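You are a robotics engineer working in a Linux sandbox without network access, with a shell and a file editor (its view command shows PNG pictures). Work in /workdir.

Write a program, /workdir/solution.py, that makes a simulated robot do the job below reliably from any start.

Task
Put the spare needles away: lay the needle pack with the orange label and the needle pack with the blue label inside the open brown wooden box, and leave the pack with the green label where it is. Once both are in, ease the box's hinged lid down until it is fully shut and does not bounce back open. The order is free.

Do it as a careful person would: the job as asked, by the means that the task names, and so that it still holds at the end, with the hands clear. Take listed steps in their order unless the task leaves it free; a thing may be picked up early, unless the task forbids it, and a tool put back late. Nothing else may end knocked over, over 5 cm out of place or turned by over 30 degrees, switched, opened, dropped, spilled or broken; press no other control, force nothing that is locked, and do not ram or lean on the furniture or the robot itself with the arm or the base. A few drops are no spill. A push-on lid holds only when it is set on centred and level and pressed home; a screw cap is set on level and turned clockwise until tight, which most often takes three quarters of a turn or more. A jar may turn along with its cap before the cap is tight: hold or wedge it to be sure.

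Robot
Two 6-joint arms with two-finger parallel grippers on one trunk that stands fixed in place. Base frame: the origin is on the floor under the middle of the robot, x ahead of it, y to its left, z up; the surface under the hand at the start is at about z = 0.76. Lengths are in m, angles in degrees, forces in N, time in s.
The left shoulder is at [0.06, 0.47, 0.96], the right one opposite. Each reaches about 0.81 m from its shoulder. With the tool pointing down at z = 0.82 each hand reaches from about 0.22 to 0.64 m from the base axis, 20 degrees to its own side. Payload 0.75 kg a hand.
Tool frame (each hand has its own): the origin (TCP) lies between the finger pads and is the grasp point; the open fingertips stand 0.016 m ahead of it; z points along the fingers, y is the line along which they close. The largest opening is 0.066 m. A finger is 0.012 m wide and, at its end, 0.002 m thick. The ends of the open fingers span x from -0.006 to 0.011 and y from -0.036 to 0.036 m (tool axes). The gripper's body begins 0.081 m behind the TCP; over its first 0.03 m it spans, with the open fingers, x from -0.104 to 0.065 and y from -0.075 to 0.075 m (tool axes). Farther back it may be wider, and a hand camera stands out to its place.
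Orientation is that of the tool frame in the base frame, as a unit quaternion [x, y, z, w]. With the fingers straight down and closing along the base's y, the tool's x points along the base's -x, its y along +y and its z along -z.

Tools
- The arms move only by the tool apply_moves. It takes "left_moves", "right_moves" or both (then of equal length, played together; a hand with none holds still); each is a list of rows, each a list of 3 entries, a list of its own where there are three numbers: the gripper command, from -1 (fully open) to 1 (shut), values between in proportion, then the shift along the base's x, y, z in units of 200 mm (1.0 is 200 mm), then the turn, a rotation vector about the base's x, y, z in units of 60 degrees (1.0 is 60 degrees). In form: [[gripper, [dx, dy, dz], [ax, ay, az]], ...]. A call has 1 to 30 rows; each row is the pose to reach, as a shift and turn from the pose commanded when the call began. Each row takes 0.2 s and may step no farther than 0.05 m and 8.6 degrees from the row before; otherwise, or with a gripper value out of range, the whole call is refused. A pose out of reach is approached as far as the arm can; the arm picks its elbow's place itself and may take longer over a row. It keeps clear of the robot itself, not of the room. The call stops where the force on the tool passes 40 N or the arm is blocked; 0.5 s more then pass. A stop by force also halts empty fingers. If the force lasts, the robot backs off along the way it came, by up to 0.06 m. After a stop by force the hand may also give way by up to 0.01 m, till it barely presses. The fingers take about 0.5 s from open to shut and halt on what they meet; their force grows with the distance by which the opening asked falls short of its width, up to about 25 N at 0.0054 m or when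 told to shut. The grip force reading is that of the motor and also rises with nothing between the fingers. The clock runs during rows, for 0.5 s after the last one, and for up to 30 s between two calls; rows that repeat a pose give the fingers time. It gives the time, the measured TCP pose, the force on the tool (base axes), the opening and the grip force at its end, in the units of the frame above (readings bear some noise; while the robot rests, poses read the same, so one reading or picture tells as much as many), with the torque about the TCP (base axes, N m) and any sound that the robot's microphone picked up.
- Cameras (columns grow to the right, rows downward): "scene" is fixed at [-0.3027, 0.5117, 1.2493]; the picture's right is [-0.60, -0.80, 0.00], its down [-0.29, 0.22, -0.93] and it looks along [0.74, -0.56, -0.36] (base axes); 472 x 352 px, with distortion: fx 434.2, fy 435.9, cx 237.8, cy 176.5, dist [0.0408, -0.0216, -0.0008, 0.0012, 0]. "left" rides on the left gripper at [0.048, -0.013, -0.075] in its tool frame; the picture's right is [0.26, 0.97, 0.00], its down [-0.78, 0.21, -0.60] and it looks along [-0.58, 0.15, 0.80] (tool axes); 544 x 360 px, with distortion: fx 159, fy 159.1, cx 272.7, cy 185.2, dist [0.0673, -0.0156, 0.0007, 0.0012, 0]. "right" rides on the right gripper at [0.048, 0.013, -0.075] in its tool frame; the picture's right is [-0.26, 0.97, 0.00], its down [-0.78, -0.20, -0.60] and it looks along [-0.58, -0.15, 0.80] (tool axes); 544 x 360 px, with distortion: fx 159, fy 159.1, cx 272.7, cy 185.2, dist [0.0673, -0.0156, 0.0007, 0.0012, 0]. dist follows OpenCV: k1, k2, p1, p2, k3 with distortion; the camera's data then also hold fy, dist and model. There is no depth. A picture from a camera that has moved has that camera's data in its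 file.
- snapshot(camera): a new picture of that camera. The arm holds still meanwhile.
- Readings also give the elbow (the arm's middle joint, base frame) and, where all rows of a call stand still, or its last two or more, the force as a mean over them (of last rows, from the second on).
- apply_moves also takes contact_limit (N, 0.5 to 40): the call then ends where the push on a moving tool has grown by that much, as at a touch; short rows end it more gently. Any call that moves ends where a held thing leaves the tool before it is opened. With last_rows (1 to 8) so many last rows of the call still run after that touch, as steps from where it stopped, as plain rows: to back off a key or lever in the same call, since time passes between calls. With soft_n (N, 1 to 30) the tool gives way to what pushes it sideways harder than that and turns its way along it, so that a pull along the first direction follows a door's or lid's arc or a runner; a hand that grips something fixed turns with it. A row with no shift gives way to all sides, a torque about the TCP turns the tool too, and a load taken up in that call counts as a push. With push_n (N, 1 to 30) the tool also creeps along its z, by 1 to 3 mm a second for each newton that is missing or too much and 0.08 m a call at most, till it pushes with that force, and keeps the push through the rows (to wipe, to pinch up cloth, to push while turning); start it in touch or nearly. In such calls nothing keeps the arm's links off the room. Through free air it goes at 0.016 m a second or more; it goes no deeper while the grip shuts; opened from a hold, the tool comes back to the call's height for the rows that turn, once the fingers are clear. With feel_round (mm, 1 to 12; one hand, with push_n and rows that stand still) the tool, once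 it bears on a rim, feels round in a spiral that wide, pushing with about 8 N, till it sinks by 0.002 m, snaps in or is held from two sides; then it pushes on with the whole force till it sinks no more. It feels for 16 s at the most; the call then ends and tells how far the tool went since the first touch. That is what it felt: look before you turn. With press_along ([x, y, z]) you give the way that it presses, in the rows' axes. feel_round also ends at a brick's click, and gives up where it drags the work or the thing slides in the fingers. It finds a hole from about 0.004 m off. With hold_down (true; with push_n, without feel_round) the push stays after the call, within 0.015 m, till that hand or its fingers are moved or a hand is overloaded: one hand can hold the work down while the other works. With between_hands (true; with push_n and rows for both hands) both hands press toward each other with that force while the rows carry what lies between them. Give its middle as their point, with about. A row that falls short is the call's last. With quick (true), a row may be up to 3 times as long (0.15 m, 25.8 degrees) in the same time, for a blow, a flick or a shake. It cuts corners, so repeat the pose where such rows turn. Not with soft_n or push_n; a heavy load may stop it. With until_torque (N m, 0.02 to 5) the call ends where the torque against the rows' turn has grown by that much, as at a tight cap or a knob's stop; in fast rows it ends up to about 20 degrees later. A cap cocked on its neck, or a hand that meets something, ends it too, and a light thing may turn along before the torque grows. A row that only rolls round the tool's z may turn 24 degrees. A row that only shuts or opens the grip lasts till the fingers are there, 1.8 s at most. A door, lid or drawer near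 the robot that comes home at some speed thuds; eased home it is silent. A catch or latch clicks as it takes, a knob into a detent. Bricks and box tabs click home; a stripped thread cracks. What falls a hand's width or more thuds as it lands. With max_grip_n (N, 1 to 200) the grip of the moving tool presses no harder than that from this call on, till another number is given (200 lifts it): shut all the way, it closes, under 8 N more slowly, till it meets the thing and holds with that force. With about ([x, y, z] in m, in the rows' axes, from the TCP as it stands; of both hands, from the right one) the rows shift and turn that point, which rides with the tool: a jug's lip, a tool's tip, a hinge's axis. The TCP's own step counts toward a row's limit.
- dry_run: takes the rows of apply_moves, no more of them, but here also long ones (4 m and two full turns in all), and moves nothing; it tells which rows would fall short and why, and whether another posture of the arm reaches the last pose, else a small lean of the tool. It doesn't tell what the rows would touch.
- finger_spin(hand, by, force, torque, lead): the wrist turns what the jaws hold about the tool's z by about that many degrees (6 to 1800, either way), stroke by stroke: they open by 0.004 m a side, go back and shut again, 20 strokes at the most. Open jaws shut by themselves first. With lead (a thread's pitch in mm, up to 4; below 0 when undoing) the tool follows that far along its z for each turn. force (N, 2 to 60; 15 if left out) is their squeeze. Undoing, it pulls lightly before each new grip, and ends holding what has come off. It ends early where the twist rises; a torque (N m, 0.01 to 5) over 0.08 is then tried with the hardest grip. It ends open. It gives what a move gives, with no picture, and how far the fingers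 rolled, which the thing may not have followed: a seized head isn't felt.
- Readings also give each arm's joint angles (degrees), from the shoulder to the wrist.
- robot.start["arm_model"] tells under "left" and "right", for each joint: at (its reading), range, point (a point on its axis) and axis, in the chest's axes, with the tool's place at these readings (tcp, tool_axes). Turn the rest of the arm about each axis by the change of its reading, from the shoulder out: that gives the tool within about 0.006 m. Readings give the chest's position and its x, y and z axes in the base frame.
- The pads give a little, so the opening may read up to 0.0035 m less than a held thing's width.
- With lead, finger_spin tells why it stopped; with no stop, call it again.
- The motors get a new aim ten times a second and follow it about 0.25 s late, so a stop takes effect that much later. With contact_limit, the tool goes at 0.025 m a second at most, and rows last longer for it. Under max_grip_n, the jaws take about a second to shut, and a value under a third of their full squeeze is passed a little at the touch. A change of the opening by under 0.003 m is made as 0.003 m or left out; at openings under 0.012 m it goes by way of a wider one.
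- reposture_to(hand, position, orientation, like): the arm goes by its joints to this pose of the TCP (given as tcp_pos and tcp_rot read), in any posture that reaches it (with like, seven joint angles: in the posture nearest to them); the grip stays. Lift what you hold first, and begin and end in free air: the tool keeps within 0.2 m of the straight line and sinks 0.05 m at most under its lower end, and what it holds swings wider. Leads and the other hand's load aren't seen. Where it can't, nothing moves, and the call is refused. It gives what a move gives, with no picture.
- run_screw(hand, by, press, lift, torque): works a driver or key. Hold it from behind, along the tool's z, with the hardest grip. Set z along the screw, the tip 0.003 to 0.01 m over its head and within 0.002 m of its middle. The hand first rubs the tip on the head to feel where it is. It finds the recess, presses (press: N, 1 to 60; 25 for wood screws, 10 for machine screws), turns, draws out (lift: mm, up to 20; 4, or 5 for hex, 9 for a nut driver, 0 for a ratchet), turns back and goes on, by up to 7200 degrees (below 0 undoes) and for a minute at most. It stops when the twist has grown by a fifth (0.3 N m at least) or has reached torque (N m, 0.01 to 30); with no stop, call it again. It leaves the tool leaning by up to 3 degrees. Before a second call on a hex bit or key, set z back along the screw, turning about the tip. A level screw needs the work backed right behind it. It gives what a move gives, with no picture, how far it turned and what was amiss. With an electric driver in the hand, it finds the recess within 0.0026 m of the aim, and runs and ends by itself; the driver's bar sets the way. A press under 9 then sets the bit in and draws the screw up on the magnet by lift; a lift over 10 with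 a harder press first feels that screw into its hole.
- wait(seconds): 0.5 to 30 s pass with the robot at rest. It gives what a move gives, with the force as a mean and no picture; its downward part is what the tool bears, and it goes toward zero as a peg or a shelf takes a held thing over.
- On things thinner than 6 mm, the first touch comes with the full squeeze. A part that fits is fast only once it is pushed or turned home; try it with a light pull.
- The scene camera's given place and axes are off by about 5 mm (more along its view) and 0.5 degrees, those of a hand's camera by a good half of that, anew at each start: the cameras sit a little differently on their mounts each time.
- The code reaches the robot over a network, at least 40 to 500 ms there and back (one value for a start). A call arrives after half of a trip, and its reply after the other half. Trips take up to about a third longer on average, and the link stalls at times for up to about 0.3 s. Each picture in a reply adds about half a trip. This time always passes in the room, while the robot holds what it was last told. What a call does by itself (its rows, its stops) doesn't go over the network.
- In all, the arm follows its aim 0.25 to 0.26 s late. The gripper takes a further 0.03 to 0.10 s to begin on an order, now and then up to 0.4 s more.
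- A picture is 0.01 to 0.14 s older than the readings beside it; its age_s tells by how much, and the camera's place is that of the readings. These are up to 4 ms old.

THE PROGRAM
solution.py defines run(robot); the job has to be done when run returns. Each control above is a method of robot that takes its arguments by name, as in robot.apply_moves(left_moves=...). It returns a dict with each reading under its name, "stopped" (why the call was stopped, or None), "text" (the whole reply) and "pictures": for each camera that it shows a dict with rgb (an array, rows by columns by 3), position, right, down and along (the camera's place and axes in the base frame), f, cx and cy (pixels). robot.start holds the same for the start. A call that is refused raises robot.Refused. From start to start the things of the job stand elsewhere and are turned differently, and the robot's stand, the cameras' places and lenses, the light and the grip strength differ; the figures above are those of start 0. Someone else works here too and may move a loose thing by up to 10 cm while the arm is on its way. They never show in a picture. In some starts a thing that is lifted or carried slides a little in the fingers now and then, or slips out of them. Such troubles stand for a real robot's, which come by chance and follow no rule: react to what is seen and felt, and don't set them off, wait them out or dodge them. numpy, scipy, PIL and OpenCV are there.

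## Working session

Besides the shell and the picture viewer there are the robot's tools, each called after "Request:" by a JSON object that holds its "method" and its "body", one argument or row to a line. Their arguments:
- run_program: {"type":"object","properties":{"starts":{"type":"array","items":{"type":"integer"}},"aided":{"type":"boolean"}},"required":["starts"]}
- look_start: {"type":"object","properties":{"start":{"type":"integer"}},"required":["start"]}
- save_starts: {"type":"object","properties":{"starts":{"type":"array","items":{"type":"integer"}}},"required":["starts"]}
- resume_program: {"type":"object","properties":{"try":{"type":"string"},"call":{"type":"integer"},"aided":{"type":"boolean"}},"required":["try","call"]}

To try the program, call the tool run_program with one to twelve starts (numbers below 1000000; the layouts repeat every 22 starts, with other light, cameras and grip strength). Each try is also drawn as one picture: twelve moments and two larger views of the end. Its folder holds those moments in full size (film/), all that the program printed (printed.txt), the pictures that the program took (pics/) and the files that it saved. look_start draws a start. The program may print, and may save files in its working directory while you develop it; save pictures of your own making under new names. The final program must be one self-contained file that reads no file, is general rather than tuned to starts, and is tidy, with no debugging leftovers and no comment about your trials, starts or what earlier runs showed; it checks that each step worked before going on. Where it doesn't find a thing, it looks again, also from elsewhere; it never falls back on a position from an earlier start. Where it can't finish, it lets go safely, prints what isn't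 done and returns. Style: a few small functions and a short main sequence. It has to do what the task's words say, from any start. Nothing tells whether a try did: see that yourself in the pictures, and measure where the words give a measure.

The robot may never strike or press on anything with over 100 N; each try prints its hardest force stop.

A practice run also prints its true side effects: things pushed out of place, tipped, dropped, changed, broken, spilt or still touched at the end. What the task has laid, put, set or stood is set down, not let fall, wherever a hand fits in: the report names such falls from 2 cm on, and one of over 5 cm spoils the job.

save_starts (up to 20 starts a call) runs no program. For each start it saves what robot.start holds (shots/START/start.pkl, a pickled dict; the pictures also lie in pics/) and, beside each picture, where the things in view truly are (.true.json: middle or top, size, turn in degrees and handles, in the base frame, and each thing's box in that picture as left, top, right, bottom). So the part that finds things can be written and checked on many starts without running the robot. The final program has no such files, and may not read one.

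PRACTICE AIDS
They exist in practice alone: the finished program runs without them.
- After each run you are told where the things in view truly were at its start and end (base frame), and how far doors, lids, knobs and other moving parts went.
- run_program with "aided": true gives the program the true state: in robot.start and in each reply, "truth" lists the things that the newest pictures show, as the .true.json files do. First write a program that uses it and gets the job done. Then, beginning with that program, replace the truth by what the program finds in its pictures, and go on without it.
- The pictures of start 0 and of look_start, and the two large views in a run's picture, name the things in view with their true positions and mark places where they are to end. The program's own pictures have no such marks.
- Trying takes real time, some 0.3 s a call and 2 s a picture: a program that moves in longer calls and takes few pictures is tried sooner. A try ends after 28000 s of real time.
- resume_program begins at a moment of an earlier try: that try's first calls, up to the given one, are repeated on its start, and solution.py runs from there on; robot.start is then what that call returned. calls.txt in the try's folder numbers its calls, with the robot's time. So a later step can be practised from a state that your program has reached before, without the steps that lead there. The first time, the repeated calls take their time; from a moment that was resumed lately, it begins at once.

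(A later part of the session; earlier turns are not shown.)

```bash
cd /workdir && wc -l dev/main.py && sed -n 1,420p dev/main.py
```

```text
936 dev/main.py
"""Lay the orange and the blue needle pack in the wooden box, then ease its lid shut.

The hand cameras find each thing by its colours and then fit its outline. The same fits
also tell how far the arms' joints truly stand from their readings.
Lengths are in metres, angles in degrees; a pose is a 4 x 4 matrix in the base frame.
"""
from collections import namedtuple

import cv2
import numpy as np
from numpy.linalg import inv, norm
from scipy.ndimage import gaussian_filter1d
from scipy.spatial import Delaunay
from scipy.spatial.transform import Rotation

TABLE = 0.76
PACK = np.array([0.018, 0.028, 0.003])    # half sizes; the label is at the +y end
BOX = np.array([0.09, 0.055, 0.0225])     # half sizes; the hinge is on the +y side
HOLLOW = np.array([0.0835, 0.048, 0.01925])
FELT = 0.0065                             # height of the box's floor
KNOB = (0, -0.1013, 0.0217)               # from the hinge, with the lid shut
WIDE = 0.066                              # the largest opening
LOOKOUTS = [(0.33, 0.15), (0.33, -0.15), (0.48, -0.38), (0.48, 0.38), (0.3, -0.5), (0.3, 0.5)]
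TOO_HARD = 20                             # plans that cost this much cannot be carried out
# How each label differs from the pack's white, in the terms of shades().
LABELS = {"orange": (-0.66, 0.63, 0.41), "blue": (-0.78, -0.41, -0.48), "green": (-0.77, -0.48, 0.43)}
FACES = {**LABELS, "back": (0, 0, 0)}
# Points on a pack's white, on its label, at three places beside the white and at three beside the label.
PATCHES = np.array([(x + i * w, y + j * h, 6) for x, y, w, h in [
    (0, -10, 12, 12), (0, 18, 12, 4), (-25, -10, 2, 12), (25, -10, 2, 12), (0, -35, 12, 2),
    (-25, 18, 2, 5), (25, 18, 2, 5), (0, 35, 12, 2)] for i in (-1, 0, 1) for j in (-1, 0, 1)]) / 1000

Fit = namedtuple("Fit", "state covariance strength evidence")


class Unfinished(Exception):
    """A step could not be done."""


# ---------------------------------------------------------------- geometry

def frame(x=0.0, y=0.0, z=0.0, **turns):
    """A shift followed by turns rx, ry, rz in the order given; arrays give many poses."""
    x, y, z, *angles = np.broadcast_arrays(x, y, z, *turns.values())
    pose = np.zeros(x.shape + (4, 4)) + np.eye(4)
    for name, angle in zip(turns, np.radians(angles)):
        j, k = {"rx": (1, 2), "ry": (2, 0), "rz": (0, 1)}[name]
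        turn = np.zeros_like(pose) + np.eye(4)
        turn[..., j, j] = turn[..., k, k] = np.cos(angle)
        turn[..., k, j], turn[..., j, k] = np.sin(angle), -np.sin(angle)
        pose = pose @ turn
    pose[..., :3, 3] = np.stack([x, y, z], -1)
    return pose


DOWN = frame(ry=180)
TIPS = frame(0.004, 0, 0.016)             # between the fingertips, in the tool frame
GROUND = [(frame(z=TABLE - 0.1), (2, 2, 0.1))]
STAND = [(frame(z=0.73), (0.2, 0.6, 0.1))]    # the robot's own


def pose_of(position, rotation):
    pose = frame(*position)
    pose[:3, :3] = rotation.as_matrix()
    return pose


def carry(pose, points):
    return np.asarray(points) @ np.swapaxes(pose[..., :3, :3], -1, -2) + pose[..., None, :3, 3]


def grid(*axes):
    return [axis.ravel() for axis in np.meshgrid(*axes, indexing="ij")]


def optimise(cost, mean, spread, rounds=8, count=600):
    """The parameters of lowest cost, and that cost, by differential evolution."""
    random = np.random.default_rng(0)
    tries = np.vstack([mean, mean + random.normal(size=(4 * count, len(mean))) * spread])
    for _ in range(rounds):
        costs = cost(tries)
        elite = tries[np.argsort(costs)[:count // 15]]
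        a, b, c = elite[random.integers(len(elite), size=(3, count))]
        tries = np.vstack([elite, a + random.uniform(0.1, 0.8, (count, 1)) * (b - c)])
    return elite[0], costs.min()


def refine(cost, size, rounds=20, count=100):
    """Parameters of low cost near zero, by a search that narrows round by round."""
    random, mean, best = np.random.default_rng(0), np.zeros(size), np.zeros(size)
    for spread in np.geomspace(1, 0.1, rounds):
        tries = np.vstack([best, mean, mean + random.normal(size=(count, size)) * spread])
        ranked = tries[np.argsort(cost(tries))]
        best, mean = ranked[0], ranked[:count // 10].mean(0)
    return best


# ---------------------------------------------------------------- shapes: a block is (pose, half sizes)

def corners(pose, half):
    return carry(pose, np.transpose(grid([-1, 1], [-1, 1], [-1, 1])) * half)


def edges(pose, half):
    return corners(pose, half)[[(i, i + bit) for i in range(8) for bit in (1, 2, 4) if not i & bit]]


def hinge(box, angle):
    return box @ frame(0, 0.056, 0.045, rx=-angle)


def box_blocks(box, angle):
    """The four walls, the lid and its knob."""
    middle, wall, lid = (BOX + HOLLOW) / 2, (BOX - HOLLOW) / 2, hinge(box, angle)
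    return ([(box @ frame(side * middle[0], 0, BOX[2]), (wall[0], BOX[1], BOX[2])) for side in (-1, 1)]
            + [(box @ frame(0, side * middle[1], BOX[2]), (BOX[0], wall[1], BOX[2])) for side in (-1, 1)]
            + [(lid @ frame(0, -0.0607, 0.0043), (0.091, 0.0595, 0.0036)), (lid @ frame(*KNOB), (0.007, 0.007, 0.004))])


def box_edges(box, angle):
    return np.vstack([edges(box @ frame(z=BOX[2] + 0.0015), BOX - (0, 0, 0.0015)),
                      edges(box @ frame(z=FELT + HOLLOW[2]), HOLLOW), edges(*box_blocks(box, angle)[4])])


def pack_block(pack):
    return pack @ frame(z=PACK[2]), PACK


def pack_edges(pack):
    label_border = [(side * PACK[0], 0.0085, 2 * PACK[2]) for side in (-1, 1)]
    return np.vstack([edges(*pack_block(pack)), [carry(pack, label_border)]])


def finger_edges(gap):
    """The fingers' outlines as their own camera sees them, in the tool frame."""
    finger = np.array([(0.0181, 0.0093, -0.02), (0.0102, -0.001, 0.0135), (-0.0011, 0, 0.0162), (-0.0074, 0, -0.02)])
    finger[:, 1] += gap / 2
    return np.array([line[i:i + 2] for line in (finger[::-1] * (1, -1, 1), finger) for i in range(3)])


def hand_balls(gap):
    """Rows of x, y, z and radius that cover housing, camera, wrist, rail and fingers."""
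    rows = [[(-0.05, 0, -0.112, 0.028), (-0.08, 0, -0.112, 0.03), (0.045, 0, -0.085, 0.02)],
            np.linspace((0, 0, -0.12, 0.035), (0, 0, -0.21, 0.035), 4)]
    for side in (-1, 1):
        x = 0.0025 + side * 0.017
        rows.append(np.linspace((x, -0.06, -0.088, 0.016), (x, 0.06, -0.088, 0.016), 6))
        rows += [np.linspace((0.004 + rim * 0.003, side * (gap / 2 + 0.001), 0.0135, 0.0025),
                             (0.0025 + rim * 0.019, side * (gap / 2 + 0.0105), -0.056, 0.0115), 7) for rim in (-1, 1)]
    return np.vstack(rows)


def distance(points, blocks):
    least = np.ones(points.shape[:-1])
    for pose, half in blocks:
        beyond = np.abs((points - pose[:3, 3]) @ pose[:3, :3]) - half
        least = np.minimum(least, norm(beyond.clip(0), axis=-1) + beyond.max(-1).clip(None, 0))
    return least


def hidden(eye, points, blocks):
    """Whether a block stands between the eye and each point."""
    hit = np.zeros(points.shape[:-1], bool)
    for pose, half in blocks:
        start, rays = (eye - pose[:3, 3]) @ pose[:3, :3], (points - eye) @ pose[:3, :3] + 1e-9
        faces = (np.multiply.outer([-1, 1], np.subtract(half, 0.0004)) - start) / rays[..., None, :]
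        hit |= faces.min(-2).max(-1).clip(0) < faces.max(-2).min(-1).clip(None, 1)
    return hit


# ---------------------------------------------------------------- seeing

def shades(rgb):
    """Log brightness, red over green, and green over blue."""
    return np.log(rgb.clip(0) + 8) @ np.float32([[1 / 3, 1, 0], [1 / 3, -1, 1], [1 / 3, 0, -1]])


def like_felt(shade):
    return (shade[..., 1] < -0.12) & (shade[..., 2] > -0.03) & (shade[..., 0] < 4.7)


class Picture:
    """A hand camera's picture. Points are given to it in the tool frame."""

    def __init__(self, shot, arm):
        self.rgb, self.shot, self.gap = shot["rgb"].astype(np.float32), shot, arm.gap()
        self.load = [pack_block(arm.load)] if arm.load is not None else []
        axes = Rotation.from_matrix(np.transpose([shot["right"], shot["down"], shot["along"]]))
        self.mount = inv(arm.read()) @ pose_of(shot["position"], axes)

    def pixels(self, points):
        points = carry(inv(self.mount), points)
        flat = points[..., :2] / points[..., 2:].clip(1e-3)
        square = (flat ** 2).sum(-1, keepdims=True).clip(0, 4.5)
        k1, k2, p1, p2, _ = self.shot["dist"]
        skew = 2 * (flat @ [[p2], [p1]]).clip(-0.01, 0.01)
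        bent = flat * (1 + k1 * square + k2 * square ** 2 + skew) + square * (p2, p1)
        return bent * (self.shot["f"], self.shot["fy"]) + (self.shot["cx"], self.shot["cy"])

    def colours(self, pixels):
        table = np.float32(pixels).reshape(-1, pixels.shape[-2], 2)
        found = cv2.remap(self.rgb, table, None, cv2.INTER_CUBIC, borderMode=cv2.BORDER_REPLICATE)
        return found.reshape(pixels.shape[:-1] + (3,))

    def shows(self, points):
        """Whether each point is in the picture, and not behind the fingers or what they hold."""
        eye, pixels = self.mount[:3, 3], self.pixels(points)
        normals = np.cross(*np.swapaxes(finger_edges(self.gap) - eye, 0, 1))
        rays = (points - eye) / norm(points - eye, axis=-1, keepdims=True)
        within = rays @ (normals / norm(normals, axis=1, keepdims=True)).T < 0.02
        framed = ((pixels > 1) & (pixels < np.array(self.rgb.shape[1::-1]) - 2)).all(-1)
        return framed & ~within[..., :3].all(-1) & ~within[..., 3:].all(-1) & ~hidden(eye, points, self.load)

    def plan_view(self, tool, centre, height, reach, cell):
        """A level plane around the centre: its points, their shades and whether they show."""
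        steps = np.arange(-reach, reach, cell)
        x, y = np.meshgrid(centre[0] + steps, centre[1] + steps)
        points = np.dstack([x, y, np.full_like(x, height)])
        local = carry(inv(tool), points)
        return points, shades(cv2.GaussianBlur(self.colours(self.pixels(local)), (0, 0), 1.2)), self.shows(local)


def pack_likeness(patches, tint):
    """From 0 to 1, for shades at the PATCHES. Glare may brighten the table on one side of the white."""
    patches = patches.reshape(-1, 8, 9, 3)
    means = patches.mean(2)
    white, label = means[:, 0], means[:, 1]
    depth = (label - white) @ tint
    whiter = np.sort((white[:, None] - means[:, 2:5]) @ (1, -0.5, -0.5) / 0.35)
    cues = np.c_[whiter[:, 0].clip(0.3), whiter[:, 1:],
                 norm(label[:, None] - means[:, 5:], axis=-1) / 0.3, (depth + 1 - norm(tint)) / 0.25]
    off_tint = (label - white - np.outer(depth, tint)) / (0.1 + 0.5 * np.abs(depth[:, None]))
    flaws = np.c_[off_tint / (0.6, 0.35, 0.35), (white[:, 1:] - (0.04, 0.01)) / 0.18,
                  (patches[:, :2].std(2) / (0.6, 0.2, 0.2)).reshape(-1, 6)]
    return np.tanh(cues.clip(0)).prod(1) * np.exp(-(flaws ** 2).sum(1))


def spot_packs(picture, tool, centre, reach, expected):
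    """Rough places of what looks like a pack, as (likeness, face, (x, y, yaw)), best first.

    Searches around each white blob, and around the points where a pack's white is expected.
    """
    cell = 0.002
    points, flat, shown = picture.plan_view(tool, centre, TABLE + 2 * PACK[2], reach, cell)
    white = flat[..., 0] - np.abs(flat[..., 1:]).sum(-1)
    blobs = cv2.GaussianBlur(white, (0, 0), 5) - cv2.GaussianBlur(white, (0, 0), 12)
    peaks = (blobs == cv2.dilate(blobs, np.ones((13, 13)))) & (blobs > 0.04) & (white > 3.8)
    for point in expected:
        peaks |= (np.abs(points - point)[..., :2] < cell / 2).all(-1)
    dx, dy, yaw = grid(np.linspace(-0.012, 0.012, 9), np.linspace(-0.012, 0.012, 9), np.arange(0, 360, 10))
    poses = frame(dx, dy, rz=yaw) @ frame(y=0.008)
    probes = carry(poses, PATCHES)[..., :2] / cell
    found = []
    for row, column in np.argwhere(peaks & (cv2.erode(np.uint8(shown), np.ones((11, 11))) > 0)):
        patches = cv2.remap(flat, np.float32(probes + (column, row)), None, cv2.INTER_LINEAR)
        scores = {face: pack_likeness(patches, tint) for face, tint in FACES.items()}
        face = max(scores, key=lambda name: scores[name].max())
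        best = scores[face].argmax()
        found.append((scores[face][best], face, (*(points[row, column] + poses[best, :3, 3])[:2], yaw[best])))
    return sorted(found, reverse=True)


def spot_boxes(picture, tool, centre, reach):
    """Rough places (x, y, yaw) at which the box would show the green that is seen."""
    points, flat, shown = picture.plan_view(tool, centre, TABLE + FELT, reach, 0.004)
    green = shown & like_felt(flat)
    _, _, sizes, middles = cv2.connectedComponentsWithStats(np.uint8(green))
    eye, found = (tool @ picture.mount)[:3, 3], []
    for column, row in np.int32(middles[1:][sizes[1:, cv2.CC_STAT_AREA] > 120]):
        middle = points[row, column]
        near = shown & (norm(points - middle, axis=-1) < 0.12)
        floor, votes = points[near][::3], np.where(green[near][::3], 1.0, -0.5)
        rim = floor + (eye - floor) * 2 * HOLLOW[2] / (eye - middle)[2]

        def cost(tries):
            into = inv(frame(tries[:, 0], tries[:, 1], TABLE, rz=tries[:, 2]))
            low, high = carry(into, floor), carry(into, rim)
            through = (np.maximum(np.abs(low), np.abs(high))[..., :2] < HOLLOW[:2]).all(-1)
            past_lid = low[..., 1] + 4 * (high - low)[..., 1] < 0.077
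            return -((through & past_lid) @ votes)

        x, y, yaw = optimise(cost, (*middle[:2], 0), (0.02, 0.02, 180), 6, 240)[0]
        found += [(x, y, yaw), (x, y, yaw + 180)]
    return found


def fit_edges(picture, outline, visible, mean, covariance, reach, dark_inside=False):
    """Move the state until the segments outline(state) lie on edges in the picture.

    Searches about `reach` pixels. The fit's strength is the edges' mean, its evidence their sum above chance.
    """
    def beads(z):
        segments = outline(mean + root @ z)
        return np.linspace(segments[:, 0], segments[:, 1], 18, axis=1)[:, 1:-1]

    root, z, steps = np.linalg.cholesky(covariance), np.zeros(len(mean)), np.arange(-40, 40.1, 0.5)
    for blur in (0.3 * reach, 0.15 * reach + 0.4, 0.7, 0.4):
        pixels = picture.pixels(beads(z))
        along = np.gradient(pixels, axis=1)
        spacing = norm(along, axis=-1) + 1e-9
        normals = along[..., ::-1] * (1, -1) / spacing[..., None]
        used = visible(mean + root @ z, beads(z))
        weights = np.minimum(spacing[used] / 3, 2)
        if weights.sum() < 15:
            return Fit(mean, covariance, 0.0, 0.0)
        slopes = np.stack([((picture.pixels(beads(z + nudge)) - pixels) * normals).sum(-1)[used] * 100
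                           for nudge in np.eye(len(z)) / 100], -1)
        strips = gaussian_filter1d(picture.colours(pixels[..., None, :] + steps[:, None] * normals[..., None, :]), 0.8, 1)[used]
        rise = 2 * gaussian_filter1d(strips, 1.2, 1, 1) / (gaussian_filter1d(strips.mean(-1, keepdims=True), 4, 1) + 10)
        rise = (-rise.sum(-1) / 3 ** 0.5).clip(0) if dark_inside else norm(rise, axis=-1)
        strength = gaussian_filter1d(rise / (2 * gaussian_filter1d(rise, 6, 1) + 0.12), 2 * blur, 1)
        _, gains, axes = np.linalg.svd(slopes / len(slopes) ** 0.5, full_matrices=False)
        axes = axes[:7]

        def response(shifts):
            at = (2 * (shifts @ slopes.T - steps[0])).clip(0, len(steps) - 1.001)
            rows, low = np.arange(len(slopes)), at.astype(int)
            return strength[rows, low] * (1 - at % 1) + strength[rows, low + 1] * (at % 1)

        shift = optimise(lambda tries: ((z + tries @ axes) ** 2).sum(1) / 2 - response(tries @ axes) @ weights,
                         np.zeros(len(axes)), np.minimum(1, 2.5 * blur / (gains[:7] + 1e-9)))[0] @ axes
        z, support = z + shift, response(shift) * weights
    narrowed = inv(np.eye(len(z)) + (slopes.T * support) @ slopes / 4)
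    return Fit(mean + root @ z, root @ narrowed @ root.T, support.sum() / weights.sum(), (support - 0.35 * weights).sum() - z @ z / 2)


# ---------------------------------------------------------------- an arm

class Arm:
    """Kinematics and motion. Joint angles are the true ones: the readings plus `offsets`."""

    PLAY = np.array([0.17, 0.8, 0.54, 0.17, 0.25, 0.17])    # how far each joint trails its aim
    SAG = np.array([0, -1.05, -0.33, 0, 0.18, 0])
    LIMITS = np.array([[-100, -60, 24, -100, 15, -172], [100, 79, 150, 100, 122, 172]])

    def __init__(self, robot, side, offsets):
        model = robot.start["arm_model"][side]
        joints = np.array([*model["point"], model["tcp"]])[[1, 3, 5, -1]]
        self.robot, self.side, self.offsets, self.reading = robot, side, offsets, robot.start
        self.shoulder = joints[0] + robot.start["chest position"]
        self.upper, self.fore, self.hand = norm(np.diff(joints, axis=0), axis=1)
        self.rest = self.ik(frame(0.33, 0.9 * self.shoulder[1], TABLE + 0.29) @ DOWN)
        self.trend = np.array([0, -1, -1, 0, 1, 0])         # the way each joint last moved
        self.opening, self.load, self.mounts, self.heard, self.looked_from = WIDE, None, [], "", self.rest
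        self.calibrate(Picture(robot.start["pictures"][side], self))

    def read(self):
        return pose_of(self.reading[self.side + "_tcp_pos"], Rotation.from_quat(self.reading[self.side + "_tcp_rot"]))

    def gap(self):
        return self.reading[self.side + "_finger_gap"]

    def joints(self):
        return self.ik(self.read()) + self.offsets

    def tool(self):
        return self.fk(self.joints())

    def ik(self, tool):
        wrist = tool[..., :3, 3] - self.hand * tool[..., :3, 2] - self.shoulder
        span = norm(wrist, axis=-1)
        yaw, rise = np.degrees([np.arctan2(wrist[..., 1], wrist[..., 0]), np.arcsin(wrist[..., 2] / span)])
        span = np.minimum(span, 0.99 * (self.upper + self.fore))
        a, b = (np.degrees(np.arccos(np.clip((u * u + span * span - v * v) / (2 * u * span), -1, 1)))
                for u, v in ((self.upper, self.fore), (self.fore, self.upper)))
        m = np.swapaxes(frame(rz=yaw, ry=b - rise), -1, -2) @ tool @ frame(ry=-90)
        turns = np.degrees([np.arctan2(m[..., 1, 0], -m[..., 2, 0]), np.arccos(m[..., 0, 0].clip(-1, 1)),
                            np.arctan2(m[..., 0, 1], m[..., 0, 2])])
        return np.stack([yaw, 90 - rise - a, a + b, *turns], -1)

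    def links(self, joints):
        q = np.moveaxis(joints, -1, 0)
        elbow = frame(*self.shoulder, rz=q[0], ry=q[1] - 90) @ frame(self.upper, ry=q[2])
        wrist = elbow @ frame(self.fore, rx=q[3], ry=q[4])
        return elbow, wrist, wrist @ frame(self.hand, rx=q[5], ry=90)

    def fk(self, joints):
        return self.links(joints)[2]

    def clearance(self, joints, gap, blocks, load=None):
        """The least distance of forearm, hand and load from the blocks."""
        elbow, wrist, tool = self.links(joints)
        balls = hand_balls(gap)
        if load is not None:
            balls = np.vstack([balls, np.c_[corners(*pack_block(load))[::2], np.zeros(4)]])
        forearm = np.linspace(elbow[..., :3, 3], wrist[..., :3, 3], 7, axis=-2)[..., 1:5, :]
        centres = np.concatenate([carry(tool, balls[:, :3]), forearm], -2)
        return (distance(centres, blocks) - np.r_[balls[:, 3], [0.035] * 4]).min(-1)

    def strain(self, joints):
        """A cost that sets in near the joints' limits, and where the elbow is nearly straight."""
        spare = np.minimum(joints - self.LIMITS[0], self.LIMITS[1] - joints).min(-1)
        return (10 - spare).clip(0) / 5 + (45 - joints[..., 2]).clip(0) / 10 + TOO_HARD * (spare < 0)

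    def effort(self, tools, gap, blocks, margin=0.016):
        """The cost of passing through the poses along the first axis, with that much room wanted at each."""
        joints = self.ik(tools)
        room = (self.clearance(joints, gap, blocks).T / margin).T
        return (self.strain(joints) + 10 * (1 - room).clip(0) ** 2 + TOO_HARD * (room < 0.3)).max(0)

    def send(self, moves, **options):
        rows = [[1 - 2 * self.opening / WIDE, list(shift / 0.2), list(turn / 60)] for shift, turn in moves]
        self.reading = self.robot.apply_moves(**{self.side + "_moves": rows}, **options)
        self.heard += self.reading.get("heard") or ""

    def follow(self, goals, pace=1.0):
        """Move through the postures, taking up the joints' play; False if the arm was stopped or fell short."""
        steps = [self.joints()]
        for goal in goals:
            tools = self.fk(np.linspace(steps[-1], goal, 9))
            length = norm(np.diff(tools[:, :3, 3], axis=0), axis=1).sum()
            turn = np.degrees(Rotation.from_matrix((tools[1:] @ inv(tools[:-1]))[:, :3, :3]).magnitude().sum())
            steps += list(np.linspace(steps[-1], goal, int(max(length / 0.024, turn / 4.5) / pace) + 2)[1:])
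        steps.append(steps[-1])
        base = self.fk(steps[0] - self.offsets + self.SAG + self.PLAY * self.trend)
        for first in range(1, len(steps), 30):
            moves = []
            for before, step in zip(steps[first - 1:], steps[first:first + 30]):
                self.trend = np.clip(self.trend + (step - before) / 0.15, -1, 1)
                aim = self.fk(step - self.offsets + self.SAG + self.PLAY * self.trend)
```

```bash
cd /workdir && sed -n 420,820p dev/main.py
```

```text
                aim = self.fk(step - self.offsets + self.SAG + self.PLAY * self.trend)
                moves.append(((aim - base)[:3, 3], Rotation.from_matrix((aim @ inv(base))[:3, :3]).as_rotvec(degrees=True)))
            self.send(moves)
            base = aim
            if self.reading["stopped"] or norm((self.tool() - self.fk(step))[:3, 3]) > 0.03:
                return False
        return True

    def slide(self, *tools, pace=0.5):
        """Go to the poses in short, nearly straight moves."""
        return self.follow([self.ik(tool) for tool in tools], pace)

    def travel(self, goal, blocks):
        """Go to a posture by a short way that keeps hand and load clear of the blocks."""
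        share, gap = np.linspace(0, 1, 21), max(self.gap(), self.opening)
        plain = np.linspace(self.joints(), goal, len(share))
        bends = np.array([np.interp(share, (0, 0.2, 0.5, 0.8, 1), peak) for peak in np.eye(5)[1:4]])
        # Ways to bend the path: sideways, upwards, outwards, and two leans of the hand.
        modes = np.array([(6, 0, 0, 0, 0, 0), (0, -7, -3, 0, 8, 0), (0, 8, -14, 0, 6, 0), (0, 0, 0, 10, 0, 0), (0, -4, 12, 0, -22, 0)])

        def paths(tries):
            return plain[:, None] + np.einsum("bs,tbm->stm", bends, tries.reshape(-1, 3, 5)) @ modes

        def cost(tries):
            joints = paths(tries)
            short = (0.03 - self.clearance(joints[1:-1], gap, blocks, self.load)).clip(0) / 0.01
            length = norm(np.diff(self.fk(joints)[..., :3, 3], axis=0), axis=-1).sum(0)
            beyond = np.maximum(self.LIMITS[0] - joints, joints - self.LIMITS[1]).clip(0).sum((0, 2))
            return 10 * length + (short ** 3).sum(0) + 10 * beyond + (tries ** 2).sum(1) / 10

        if self.clearance(plain, gap, blocks, self.load).min() > 0.03:
            return self.follow([goal])
        return self.follow(paths(refine(cost, 15)[None])[1:, 0])

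    def force(self):
        return np.array(self.reading[self.side + "_wrist_force"])

    def overloaded(self):
        return "force" in (self.reading["stopped"] or "")

    def bear(self, force):
        """Shift the aim a little, towards pushing straight down with that force."""
        shift = (self.force() - (0, 0, force)) * (0.0001, 0.0001, 0.0003)
        self.send([(shift.clip(-0.003, 0.003), np.zeros(3))] * 3)

    def relax(self):
        """Take the weight off what the tool presses on, without leaving it."""
        for _ in range(12):
            if self.force()[2] > 8:
                self.bear(2)

    def touch(self, tool):
        """Go down on what lies under that pose and rest on it; False if the arm was stopped."""
        arrived = self.slide(frame(z=-0.003) @ tool, pace=0.25)
        self.relax()
        return arrived

    def grip(self, opening, force=12):
        if opening != self.opening:
            self.opening = opening
            self.send(np.zeros((3, 2, 3)), max_grip_n=force)

    def calibrate(self, picture):
        """The open fingers in a picture tell where the camera truly sits on the hand."""
        def shifted(state):
            return pose_of(state[:3], Rotation.from_rotvec(state[3:], degrees=True))

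        fit = fit_edges(
            picture, lambda state: carry(shifted(state), finger_edges(picture.gap)),
            lambda state, points: np.ones(points.shape[:-1], bool),
            np.zeros(6), np.diag([0.003, 0.003, 0.004, 0.3, 0.3, 0.3]) ** 2, 10, dark_inside=True)
        self.mounts.append((fit.strength, *fit.state))
        self.slip = inv(shifted(np.median(sorted(self.mounts)[len(self.mounts) // 2:], 0)[1:]))

    def picture(self):
        picture = Picture(self.robot.snapshot(camera=self.side)["pictures"][self.side], self)
        if picture.gap > 0.05 and self.load is None:
            self.calibrate(picture)
        picture.mount = self.slip @ picture.mount
        return picture


# ---------------------------------------------------------------- what is known of the table

class World:
    """One estimate of both arms' joint offsets and of each thing's x, y, yaw (and the lid's angle)."""

    PARTS = {"left": slice(0, 6), "right": slice(6, 12), "box": slice(12, 15), "lid": slice(15, 16),
             "orange": slice(16, 19), "blue": slice(19, 22), "green": slice(22, 25)}
    DRIFT = np.array([0.15, 0.2, 0.2, 0.35, 0.35, 0.3])     # of the offsets, per picture and per 15 degrees moved
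    CREEP = np.r_[[0] * 12, 0.0003, 0.0003, 0.2, 0, [0.0005, 0.0005, 0.5] * 3]    # of the things, per picture

    def __init__(self, robot):
        self.state = np.zeros(25)
        self.state[self.PARTS["lid"]] = 100
        self.covariance = np.diag([1, 1, 1.5, 3, 2.5, 3] * 2 + [9, 9, 999, 0.3] + [9, 9, 999] * 3) ** 2
        self.arms = [Arm(robot, side, self.state[self.PARTS[side]]) for side in ("left", "right")]
        self.known, self.dropped = set(), set()
        self.stowed = {}                                    # pack poses in the box's frame

    def partner(self, arm):
        return self.arms[arm is self.arms[0]]

    def pose(self, name, state=None):
        x, y, yaw = (self.state if state is None else state)[self.PARTS[name]]
        pose = frame(x, y, TABLE, rz=yaw)
        return pose @ frame(z=FELT) if name != "box" and self.in_box(pose) else pose

    def put(self, name, pose):
        """Note that a thing has been touched, and is thought to lie at about that pose."""
        part = self.PARTS[name]
        self.state[part] = *pose[:2, 3], np.degrees(np.arctan2(pose[1, 0], pose[0, 0]))
        self.covariance[part, part] += np.diag([0.01, 0.01, 5]) ** 2

    def lid(self, state=None):
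        return (self.state if state is None else state)[self.PARTS["lid"]][0]

    def in_box(self, pose):
        return "box" in self.known and (np.abs(inv(self.pose("box")) @ pose[:, 3])[:2] < HOLLOW[:2]).all()

    def blocks(self):
        return STAND + (box_blocks(self.pose("box"), self.lid()) if "box" in self.known else [])

    def other_packs(self, colour):
        return [pack_block(self.pose("box") @ self.stowed[name] if name in self.stowed else self.pose(name))
                for name in self.known - {"box", colour}]

    def seen_from(self, arm, name, state):
        """A thing's pose in the tool frame."""
        return inv(arm.fk(arm.ik(arm.read()) + state[self.PARTS[arm.side]])) @ self.pose(name, state)

    def fit(self, arm, picture, name, state, covariance, reach):
        def outline(state):
            pose = self.seen_from(arm, name, state)
            return box_edges(pose, self.lid(state)) if name == "box" else pack_edges(pose)

        def visible(state, points):
            blocks = [] if name == "box" else [pack_block(self.seen_from(arm, name, state))]
            if "box" in self.known | {name}:
                blocks += box_blocks(self.seen_from(arm, "box", state), self.lid(state))
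            return picture.shows(points) & ~hidden(picture.mount[:3, 3], points, blocks)

        return fit_edges(picture, outline, visible, state, covariance, reach)

    def refit(self, arm, picture, name, place, reach):
        """Fit a thing from a rough place. If it lies where it was last seen, it also serves as a landmark."""
        size, part = len(self.state), self.PARTS[name]
        order = np.r_[:size, part]                          # a copy of the old place goes at the end
        state, covariance = self.state[order], self.covariance[np.ix_(order, order)]
        state[part], covariance[part], covariance[:, part] = place, 0, 0
        covariance[part, part] = np.diag([0.03, 0.03, 15]) ** 2
        state, covariance, strength, evidence = self.fit(arm, picture, name, state, covariance, reach)
        change = np.eye(size + 3)[part] - np.eye(size + 3)[size:]
        gap, weights = (change @ state + 180) % 360 - 180, inv(change @ covariance @ change.T)
        surprise = gap @ weights @ gap / 2
        if surprise < 8:
            gain = covariance @ change.T @ weights
            state, covariance = state - gain @ gap, covariance - gain @ change @ covariance
        return Fit(state[:size], covariance[:size, :size], strength, evidence - min(surprise, 8))

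    def lid_up(self, arm, picture, state):
        """The lid is up if the felt floor shows. Where the picture cannot tell, it is as it was."""
        box = self.seen_from(arm, "box", state)
        floor = carry(box, np.transpose(grid(np.linspace(-0.075, 0.075, 16), np.linspace(-0.04, 0.04, 9), [FELT])))
        floor = floor[picture.shows(floor) & ~hidden(picture.mount[:3, 3], floor, box_blocks(box, 100))]
        if len(floor) < 30:
            return self.lid() > 50
        return like_felt(shades(picture.colours(picture.pixels(floor)))).mean() > 0.15

    def look(self, arm, names, centre, reach=0.18):
        """Take a picture, update the named things that it shows near the centre, and return those."""
        picture, part, seen = arm.picture(), self.PARTS[arm.side], set()
        change, arm.looked_from = np.abs(arm.joints() - arm.looked_from).max(), arm.joints()
        self.covariance[part, part] += np.diag(self.DRIFT ** 2) * (1 + change / 15)
        self.covariance += np.diag(self.CREEP ** 2)
        for name in names:
            fits = (self.box_fits if name == "box" else self.pack_fits)(arm, picture, name, centre, reach)
            best = max(fits, key=lambda fit: fit.evidence, default=None)
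            if best and best.strength > 0.45 and best.evidence > 4:
                self.state[:], self.covariance = best.state, best.covariance
                self.known.add(name)
                seen.add(name)
        return seen

    def box_fits(self, arm, picture, name, centre, reach):
        """Fits where the box was last seen, wherever its felt shows, and, if in doubt, all around."""
        fits = [self.refit(arm, picture, name, place, 6) for place in spot_boxes(picture, arm.tool(), centre, reach)]
        if name in self.known:
            state, shifts = self.state.copy(), np.linspace(-0.08, 0.08, 5)
            state[self.PARTS["lid"]] = 100 * self.lid_up(arm, picture, state)
            fits += [self.fit(arm, picture, name, state, self.covariance, pixels) for pixels in (22, 10)]
            place = state[self.PARTS[name]]
            if fits[-1].strength < 0.66 and norm(place[:2] - centre) < 0.08:
                fits += [self.refit(arm, picture, name, place + shift, 20) for shift in np.transpose(grid(shifts, shifts, [0]))]
        return [fit for fit in fits if self.lid_up(arm, picture, fit.state) == (self.lid(fit.state) > 50)]

    def pack_fits(self, arm, picture, name, centre, reach):
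        """Fits at what looks like that pack. One that was dropped may show its plain back."""
        fits, last = [], self.pose(name)
        for likeness, face, place in spot_packs(picture, arm.tool(), centre, reach, carry(last, [(0, -0.008, 0)])):
            away = norm(place[:2] - last[:2, 3]) if name in self.known else 1
            overturned = (face == "back" and name in self.dropped and away < 0.2
                          and distance(np.r_[place[:2], TABLE], self.other_packs(name)) > 0.012)
            if (face == name or overturned) and likeness > (0.08 if away < 0.03 else 0.3):
                fits.append(self.refit(arm, picture, name, place, 3))
        return fits


# ---------------------------------------------------------------- getting about and finding things

def assume(world, arm, joints):
    """Travel to the posture. The friction of an outstretched arm can read as a push, so go on after a stop."""
    for _ in range(3):
        if arm.travel(joints, world.blocks() + GROUND):
            return True
        if not arm.overloaded():
            break
    return False


def park(world, arm):
    if np.abs(arm.joints() - arm.rest).max() > 8:
        assume(world, arm, arm.rest)


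def go(world, arm, tool):
    """Travel to the pose with the other arm out of the way."""
    park(world, world.partner(arm))
    return assume(world, arm, arm.ik(tool))


def view(world, point, turn):
    """An arm and a pose for it that looks down on the point, if possible turned as wished."""
    yaw, pitch, roll = grid(np.arange(-90, 91, 15), np.arange(-50, 31, 10), np.arange(-30, 31, 15))
    aims = frame(*point, TABLE, rz=yaw, ry=pitch, rx=roll)
    tools = aims @ DOWN @ frame(0.035, 0, -0.25 / aims[:, 2, 2])
    wish = np.hypot(pitch, roll) / 15 + np.abs(yaw - turn) / 45
    costs = [arm.effort(tools[None], WIDE, world.blocks(), margin=0.04) + wish + norm(point - arm.tool()[:2, 3])
             for arm in world.arms]
    side, best = np.unravel_index(np.argmin(costs), np.shape(costs))
    return world.arms[side], tools[best]


def survey(world, point, turn=0):
    """Look down on a point of the table, and tell which things are seen."""
    arm, tool = view(world, point, turn)
    arm.grip(WIDE)
    go(world, arm, tool)
    return world.look(arm, [*LABELS, "box"], point, 0.35)


def find(world, name):
    """Look for a thing where it was last known to be, and then all over the table."""
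    places = [(world.pose(name)[:2, 3], turn) for turn in (0, 60, -60) if name in world.known]
    for point, turn in places + [(point, turn) for turn in (0, 45, -45) for point in LOOKOUTS]:
        if name in survey(world, point, turn):
            place = world.pose(name)[:2, 3]
            if norm(place - point) > 0.07:
                survey(world, place)
            return
    raise Unfinished(f"the {name} pack was not found" if name in LABELS else "the box was not found")


def back_off(world, arm, length):
    """Move straight up, or back along the fingers, whichever leaves more room."""
    tools = np.stack([frame(z=length) @ arm.tool(), arm.tool() @ frame(z=-length)])
    arm.slide(tools[np.argmax(arm.clearance(arm.ik(tools), arm.gap(), world.blocks(), arm.load))], pace=0.6)


def let_go(world, arm, opening):
    arm.grip(opening)
    arm.load = None
    back_off(world, arm, 0.06)


def moved(before, after, half):
    return norm(corners(before, half) - corners(after, half), axis=1).max() > 0.02


# ---------------------------------------------------------------- the packs

def holds(world, arm, colour, packs):
    """The ways to take a pack at each pose: their costs, and the tool's poses in the pack's frame."""
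    costs, ways, lean, blocks = [], [], np.arange(-40, 41, 10), world.blocks() + world.other_packs(colour)
    for turn, extra in ((90, 0), (-90, 0), (0, 2), (180, 2)):
        ways.append(frame(rz=turn, ry=lean) @ DOWN @ inv(TIPS))
        tools = np.stack([packs[..., None, :, :] @ ways[-1] @ frame(z=-back) for back in (0, 0.035, 0.09)])
        costs.append(arm.effort(tools, opening(ways[-1][0]), blocks, (0.012, 0.016, 0.028)) + np.abs(lean) / 30 + extra)
    return np.concatenate(costs, -1), np.concatenate(ways)


def opening(hold):
    return min(width(hold) + 0.018, WIDE)


def width(hold):
    return 2 * np.abs(hold[:3, 1]) @ PACK


def crowding(world, colour, spots):
    """The cost of the spots' nearness to the box's walls and to other packs."""
    points = carry(spots, np.transpose(grid([-1, 0, 1], [-1, 0, 1], [1])) * PACK)
    room = distance(points, world.blocks() + world.other_packs(colour)).min(-1)
    return (0.018 - room).clip(0) / 0.003 + TOO_HARD * (room < 0.006)


def box_spots(world, colour):
    """Poses for the pack in the box and their costs; the middle is best left free."""
    x, y, yaw = grid(np.linspace(-0.054, 0.054, 10), np.linspace(-0.016, 0.016, 5), np.arange(0, 360, 15))
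    spots = world.pose("box") @ frame(x, y, FELT, rz=yaw)
    return spots, crowding(world, colour, spots) + (0.045 - np.abs(x)).clip(0) / 0.015


def relay_spots(world, colour):
    """Poses on the table between the known things, costed by how well the pack goes on from there."""
    things = np.vstack([corners(world.pose(name), BOX if name == "box" else PACK)[:, :2] for name in world.known])
    random = np.random.default_rng(0)
    places = random.uniform(things.min(0), things.max(0), (1500, 2))
    spots = frame(*places.T, TABLE, rz=random.uniform(0, 180, len(places)))[Delaunay(things).find_simplex(places) >= 0]
    spots = spots[distance(spots[:, :3, 3], [(world.pose("box"), BOX)]) > 0.035]
    costs = np.full(len(spots), np.inf)
    for taker in world.arms:
        laying = best_lay(world, taker, colour, frame(rz=90) @ DOWN @ inv(TIPS), taker.rest, *box_spots(world, colour))[0]
        if laying < TOO_HARD:
            costs = np.minimum(costs, laying + holds(world, taker, colour, spots)[0].min(-1))
    costs += crowding(world, colour, spots) + norm((spots - world.pose(colour))[:, :2, 3], axis=1) / 0.1
    return np.vstack([spots, spots @ frame(rz=180)]), np.tile(costs, 2)


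def best_lay(world, arm, colour, hold, start, spots, costs):
    """For a pack so held at the start posture: the cost of the best spot, and the tool's pose for it."""
    index, tilt, roll = grid(np.argsort(costs)[:200], np.arange(-30, 31, 10), np.arange(-20, 21, 10))
    tipped = frame(rx=tilt, ry=roll) if abs(hold[0, 1]) > 0.5 else frame(ry=tilt, rx=roll)
    lift = -corners(*pack_block(tipped))[..., 2].min(-1)
    tools = spots[index] @ frame(z=lift) @ tipped @ hold
    blocks = world.blocks() + world.other_packs(colour)
    costs = (costs[index] + np.abs(tilt) / 15 + np.abs(roll) / 8 + norm(arm.ik(tools) - start, axis=1) / 100
             + arm.effort(frame(z=[[0], [0.06]]) @ tools, width(hold) + 0.01, blocks))
    return costs.min(), tools[costs.argmin()]


def plan_carry(world, colour):
    """The arm, its hold and the kind of spot: in the box if possible, else where it can be taken better."""
    pack, options = world.pose(colour), []
    for arm in world.arms:
        costs, ways = holds(world, arm, colour, pack)
        options += [(costs[i], arm, ways[i]) for i in np.argsort(costs)[:5]]
    least, plan = TOO_HARD, None
    for kind in (box_spots, relay_spots):
        spots = kind(world, colour)
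        for cost, arm, hold in sorted(options, key=lambda option: option[0]):
            if cost < least - 2:
                cost += best_lay(world, arm, colour, hold, arm.ik(pack @ hold), *spots)[0]
                if cost < least:
                    least, plan = cost, (arm, hold, kind)
        if least < 9:
            break
    return plan


def pick(world, arm, colour, hold):
    """Close the fingers on the pack; False if it has been moved or is not between them."""
    planned = world.pose(colour)
    arm.grip(opening(hold))
    if not go(world, arm, planned @ hold @ frame(z=-0.09)):
        return False
    for back in (0.035, 0.012):
        if colour not in world.look(arm, [colour, "box"], planned[:2, 3]) or moved(planned, world.pose(colour), PACK):
            return False
        arm.slide(world.pose(colour) @ hold @ frame(z=-back))
    arm.touch(world.pose(colour) @ hold)
    arm.grip(0)
    return holding(arm, hold)


def holding(arm, hold):
    return abs(arm.gap() - width(hold)) < 0.004


def set_down(arm, tool):
    return arm.slide(frame(z=0.055) @ tool, frame(z=0.015) @ tool) and arm.touch(tool)


def lay(world, arm, colour, hold, kind):
    """Carry the pack to the best spot of that kind and set it down; False if it did not get there."""
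    arm.load, origin = inv(hold), arm.tool()
    back_off(world, arm, 0.04)
    for height in (0.06, 0.09, 0.12, 0.06):
        if not holding(arm, hold):
            return False
        box = world.pose("box")
        tool = best_lay(world, arm, colour, hold, arm.joints(), *kind(world, colour))[1]
        if not go(world, arm, frame(z=height) @ tool):
            continue
        if kind is box_spots:
            if not world.look(arm, ["box"], tool[:2, 3]) or moved(box, world.pose("box"), BOX):
                continue
            tool = world.pose("box") @ inv(box) @ tool
        if set_down(arm, tool):
            return holding(arm, hold)
    if holding(arm, hold) and go(world, arm, frame(z=0.06) @ origin):
```

```bash
cd /workdir && sed -n 820,1300p dev/main.py
```

```text
    if holding(arm, hold) and go(world, arm, frame(z=0.06) @ origin):
        set_down(arm, origin)
    return False


def stow(world, colour):
    """Bring the pack into the box, until it has been set down there and is seen to lie there."""
    laid = False
    for _ in range(10):
        find(world, colour)
        inside = world.in_box(world.pose(colour))
        plan = None if inside and laid else plan_carry(world, colour)
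        if inside and not plan:
            world.stowed[colour] = inv(world.pose("box")) @ world.pose(colour)
            return
        if not plan or world.lid() < 50:
            break
        arm, hold, kind = plan
        if pick(world, arm, colour, hold):
            laid = lay(world, arm, colour, hold, kind)
            world.put(colour, arm.tool() @ arm.load)
            let_go(world, arm, min(width(hold) + 0.01, WIDE))
            if not laid:
                world.dropped.add(colour)
                find(world, "box")
        else:
            world.put(colour, world.pose(colour))
            let_go(world, arm, opening(hold))
    raise Unfinished(f"the {colour} pack could not be brought into the box")


# ---------------------------------------------------------------- the lid

def swing(box, angles, flip, skew, first, last):
    """The tool's poses on the knob at the lid's angles. It turns with the lid, from one lean to the other."""
    lean = np.maximum(first + angles - 100, np.minimum(first, last))
    grasp = frame(*KNOB, rz=90 + skew, ry=lean - angles) @ frame(rz=180 + flip) @ DOWN @ inv(TIPS)
    return hinge(box, angles) @ frame(z=0.001) @ grasp @ frame(z=0.008)


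def plan_swing(world):
    """The arm and the style of swing that serve best."""
    styles = flip, skew, first, last = grid([0, 180], np.arange(-45, 46, 15), np.arange(10, 61, 5), np.arange(-40, 41, 10))
    box, angles = world.pose("box"), np.linspace(world.lid(), 0, 11)
    stages = [(swing(box, angle, *styles)[None], STAND + box_blocks(box, angle)[:5]) for angle in angles]
    stages.append((stages[0][0] @ frame(z=-0.07), world.blocks()))
    wish = np.abs(skew) / 20 + np.abs(first - 40) / 25 + np.abs(last) / 30 + (40 - first + last).clip(0) / 15 + flip / 180
    costs = [wish + np.max([arm.effort(tools, 0.036, blocks, 0.006) for tools, blocks in stages], 0) for arm in world.arms]
    side, best = np.unravel_index(np.argmin(costs), np.shape(costs))
    if costs[side][best] >= TOO_HARD:
        raise Unfinished("no arm can follow the lid's knob")
    return world.arms[side], np.transpose(styles)[best]


def take_knob(world, arm, style):
    """Pinch the knob lightly, so that it can turn between the fingers; False if it was missed."""
    planned = world.pose("box")
    arm.grip(0.036)
    if not go(world, arm, swing(planned, world.lid(), *style) @ frame(z=-0.07)):
        return False
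    for back in (0.03, 0):
        if not world.look(arm, ["box"], planned[:2, 3]) or moved(planned, world.pose("box"), BOX):
            return False
        arm.slide(swing(world.pose("box"), world.lid(), *style) @ frame(z=-back), pace=0.35)
    arm.grip(0, force=3)
    return 0.009 < arm.gap() < 0.02


def ease_down(world, arm, style):
    """Lead the knob along its arc, slowly at the end; False if it got away."""
    angles = np.r_[np.arange(100, 14, -4), np.arange(12, -0.1, -1.5)]
    tools = swing(world.pose("box"), angles, *style)
    for _ in range(6):
        reached = norm((tools - arm.tool())[:, :3, 3], axis=1).argmin()
        if arm.gap() < 0.008:
            break
        if arm.slide(*tools[min(reached + 1, len(tools) - 1):]):
            return True
    return False


def press_home(arm):
    """Push down harder and harder, until the catch clicks."""
    for _ in range(20):
        if "click" not in arm.heard and not arm.overloaded():
            arm.bear(36)
    arm.relax()


def shut_lid(world):
    """Ease the lid down and press it home, until its catch has been heard and it is seen to stay down."""
    for arm in world.arms:
        arm.heard = ""
    for _ in range(5):
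        find(world, "box")
        if world.lid() < 5 and any("click" in arm.heard for arm in world.arms):
            return
        arm, style = plan_swing(world)
        if take_knob(world, arm, style) and ease_down(world, arm, style):
            press_home(arm)
            world.state[world.PARTS["lid"]] = 0
        let_go(world, arm, 0.036)
        world.put("box", world.pose("box"))
    raise Unfinished("the lid is not known to be fully shut")


def run(robot):
    world = World(robot)
    try:
        find(world, "box")
        stow(world, "orange")
        stow(world, "blue")
        shut_lid(world)
    except (Unfinished, robot.Refused) as problem:
        print("Not done:", problem)
    for arm in world.arms:
        park(world, arm)
```

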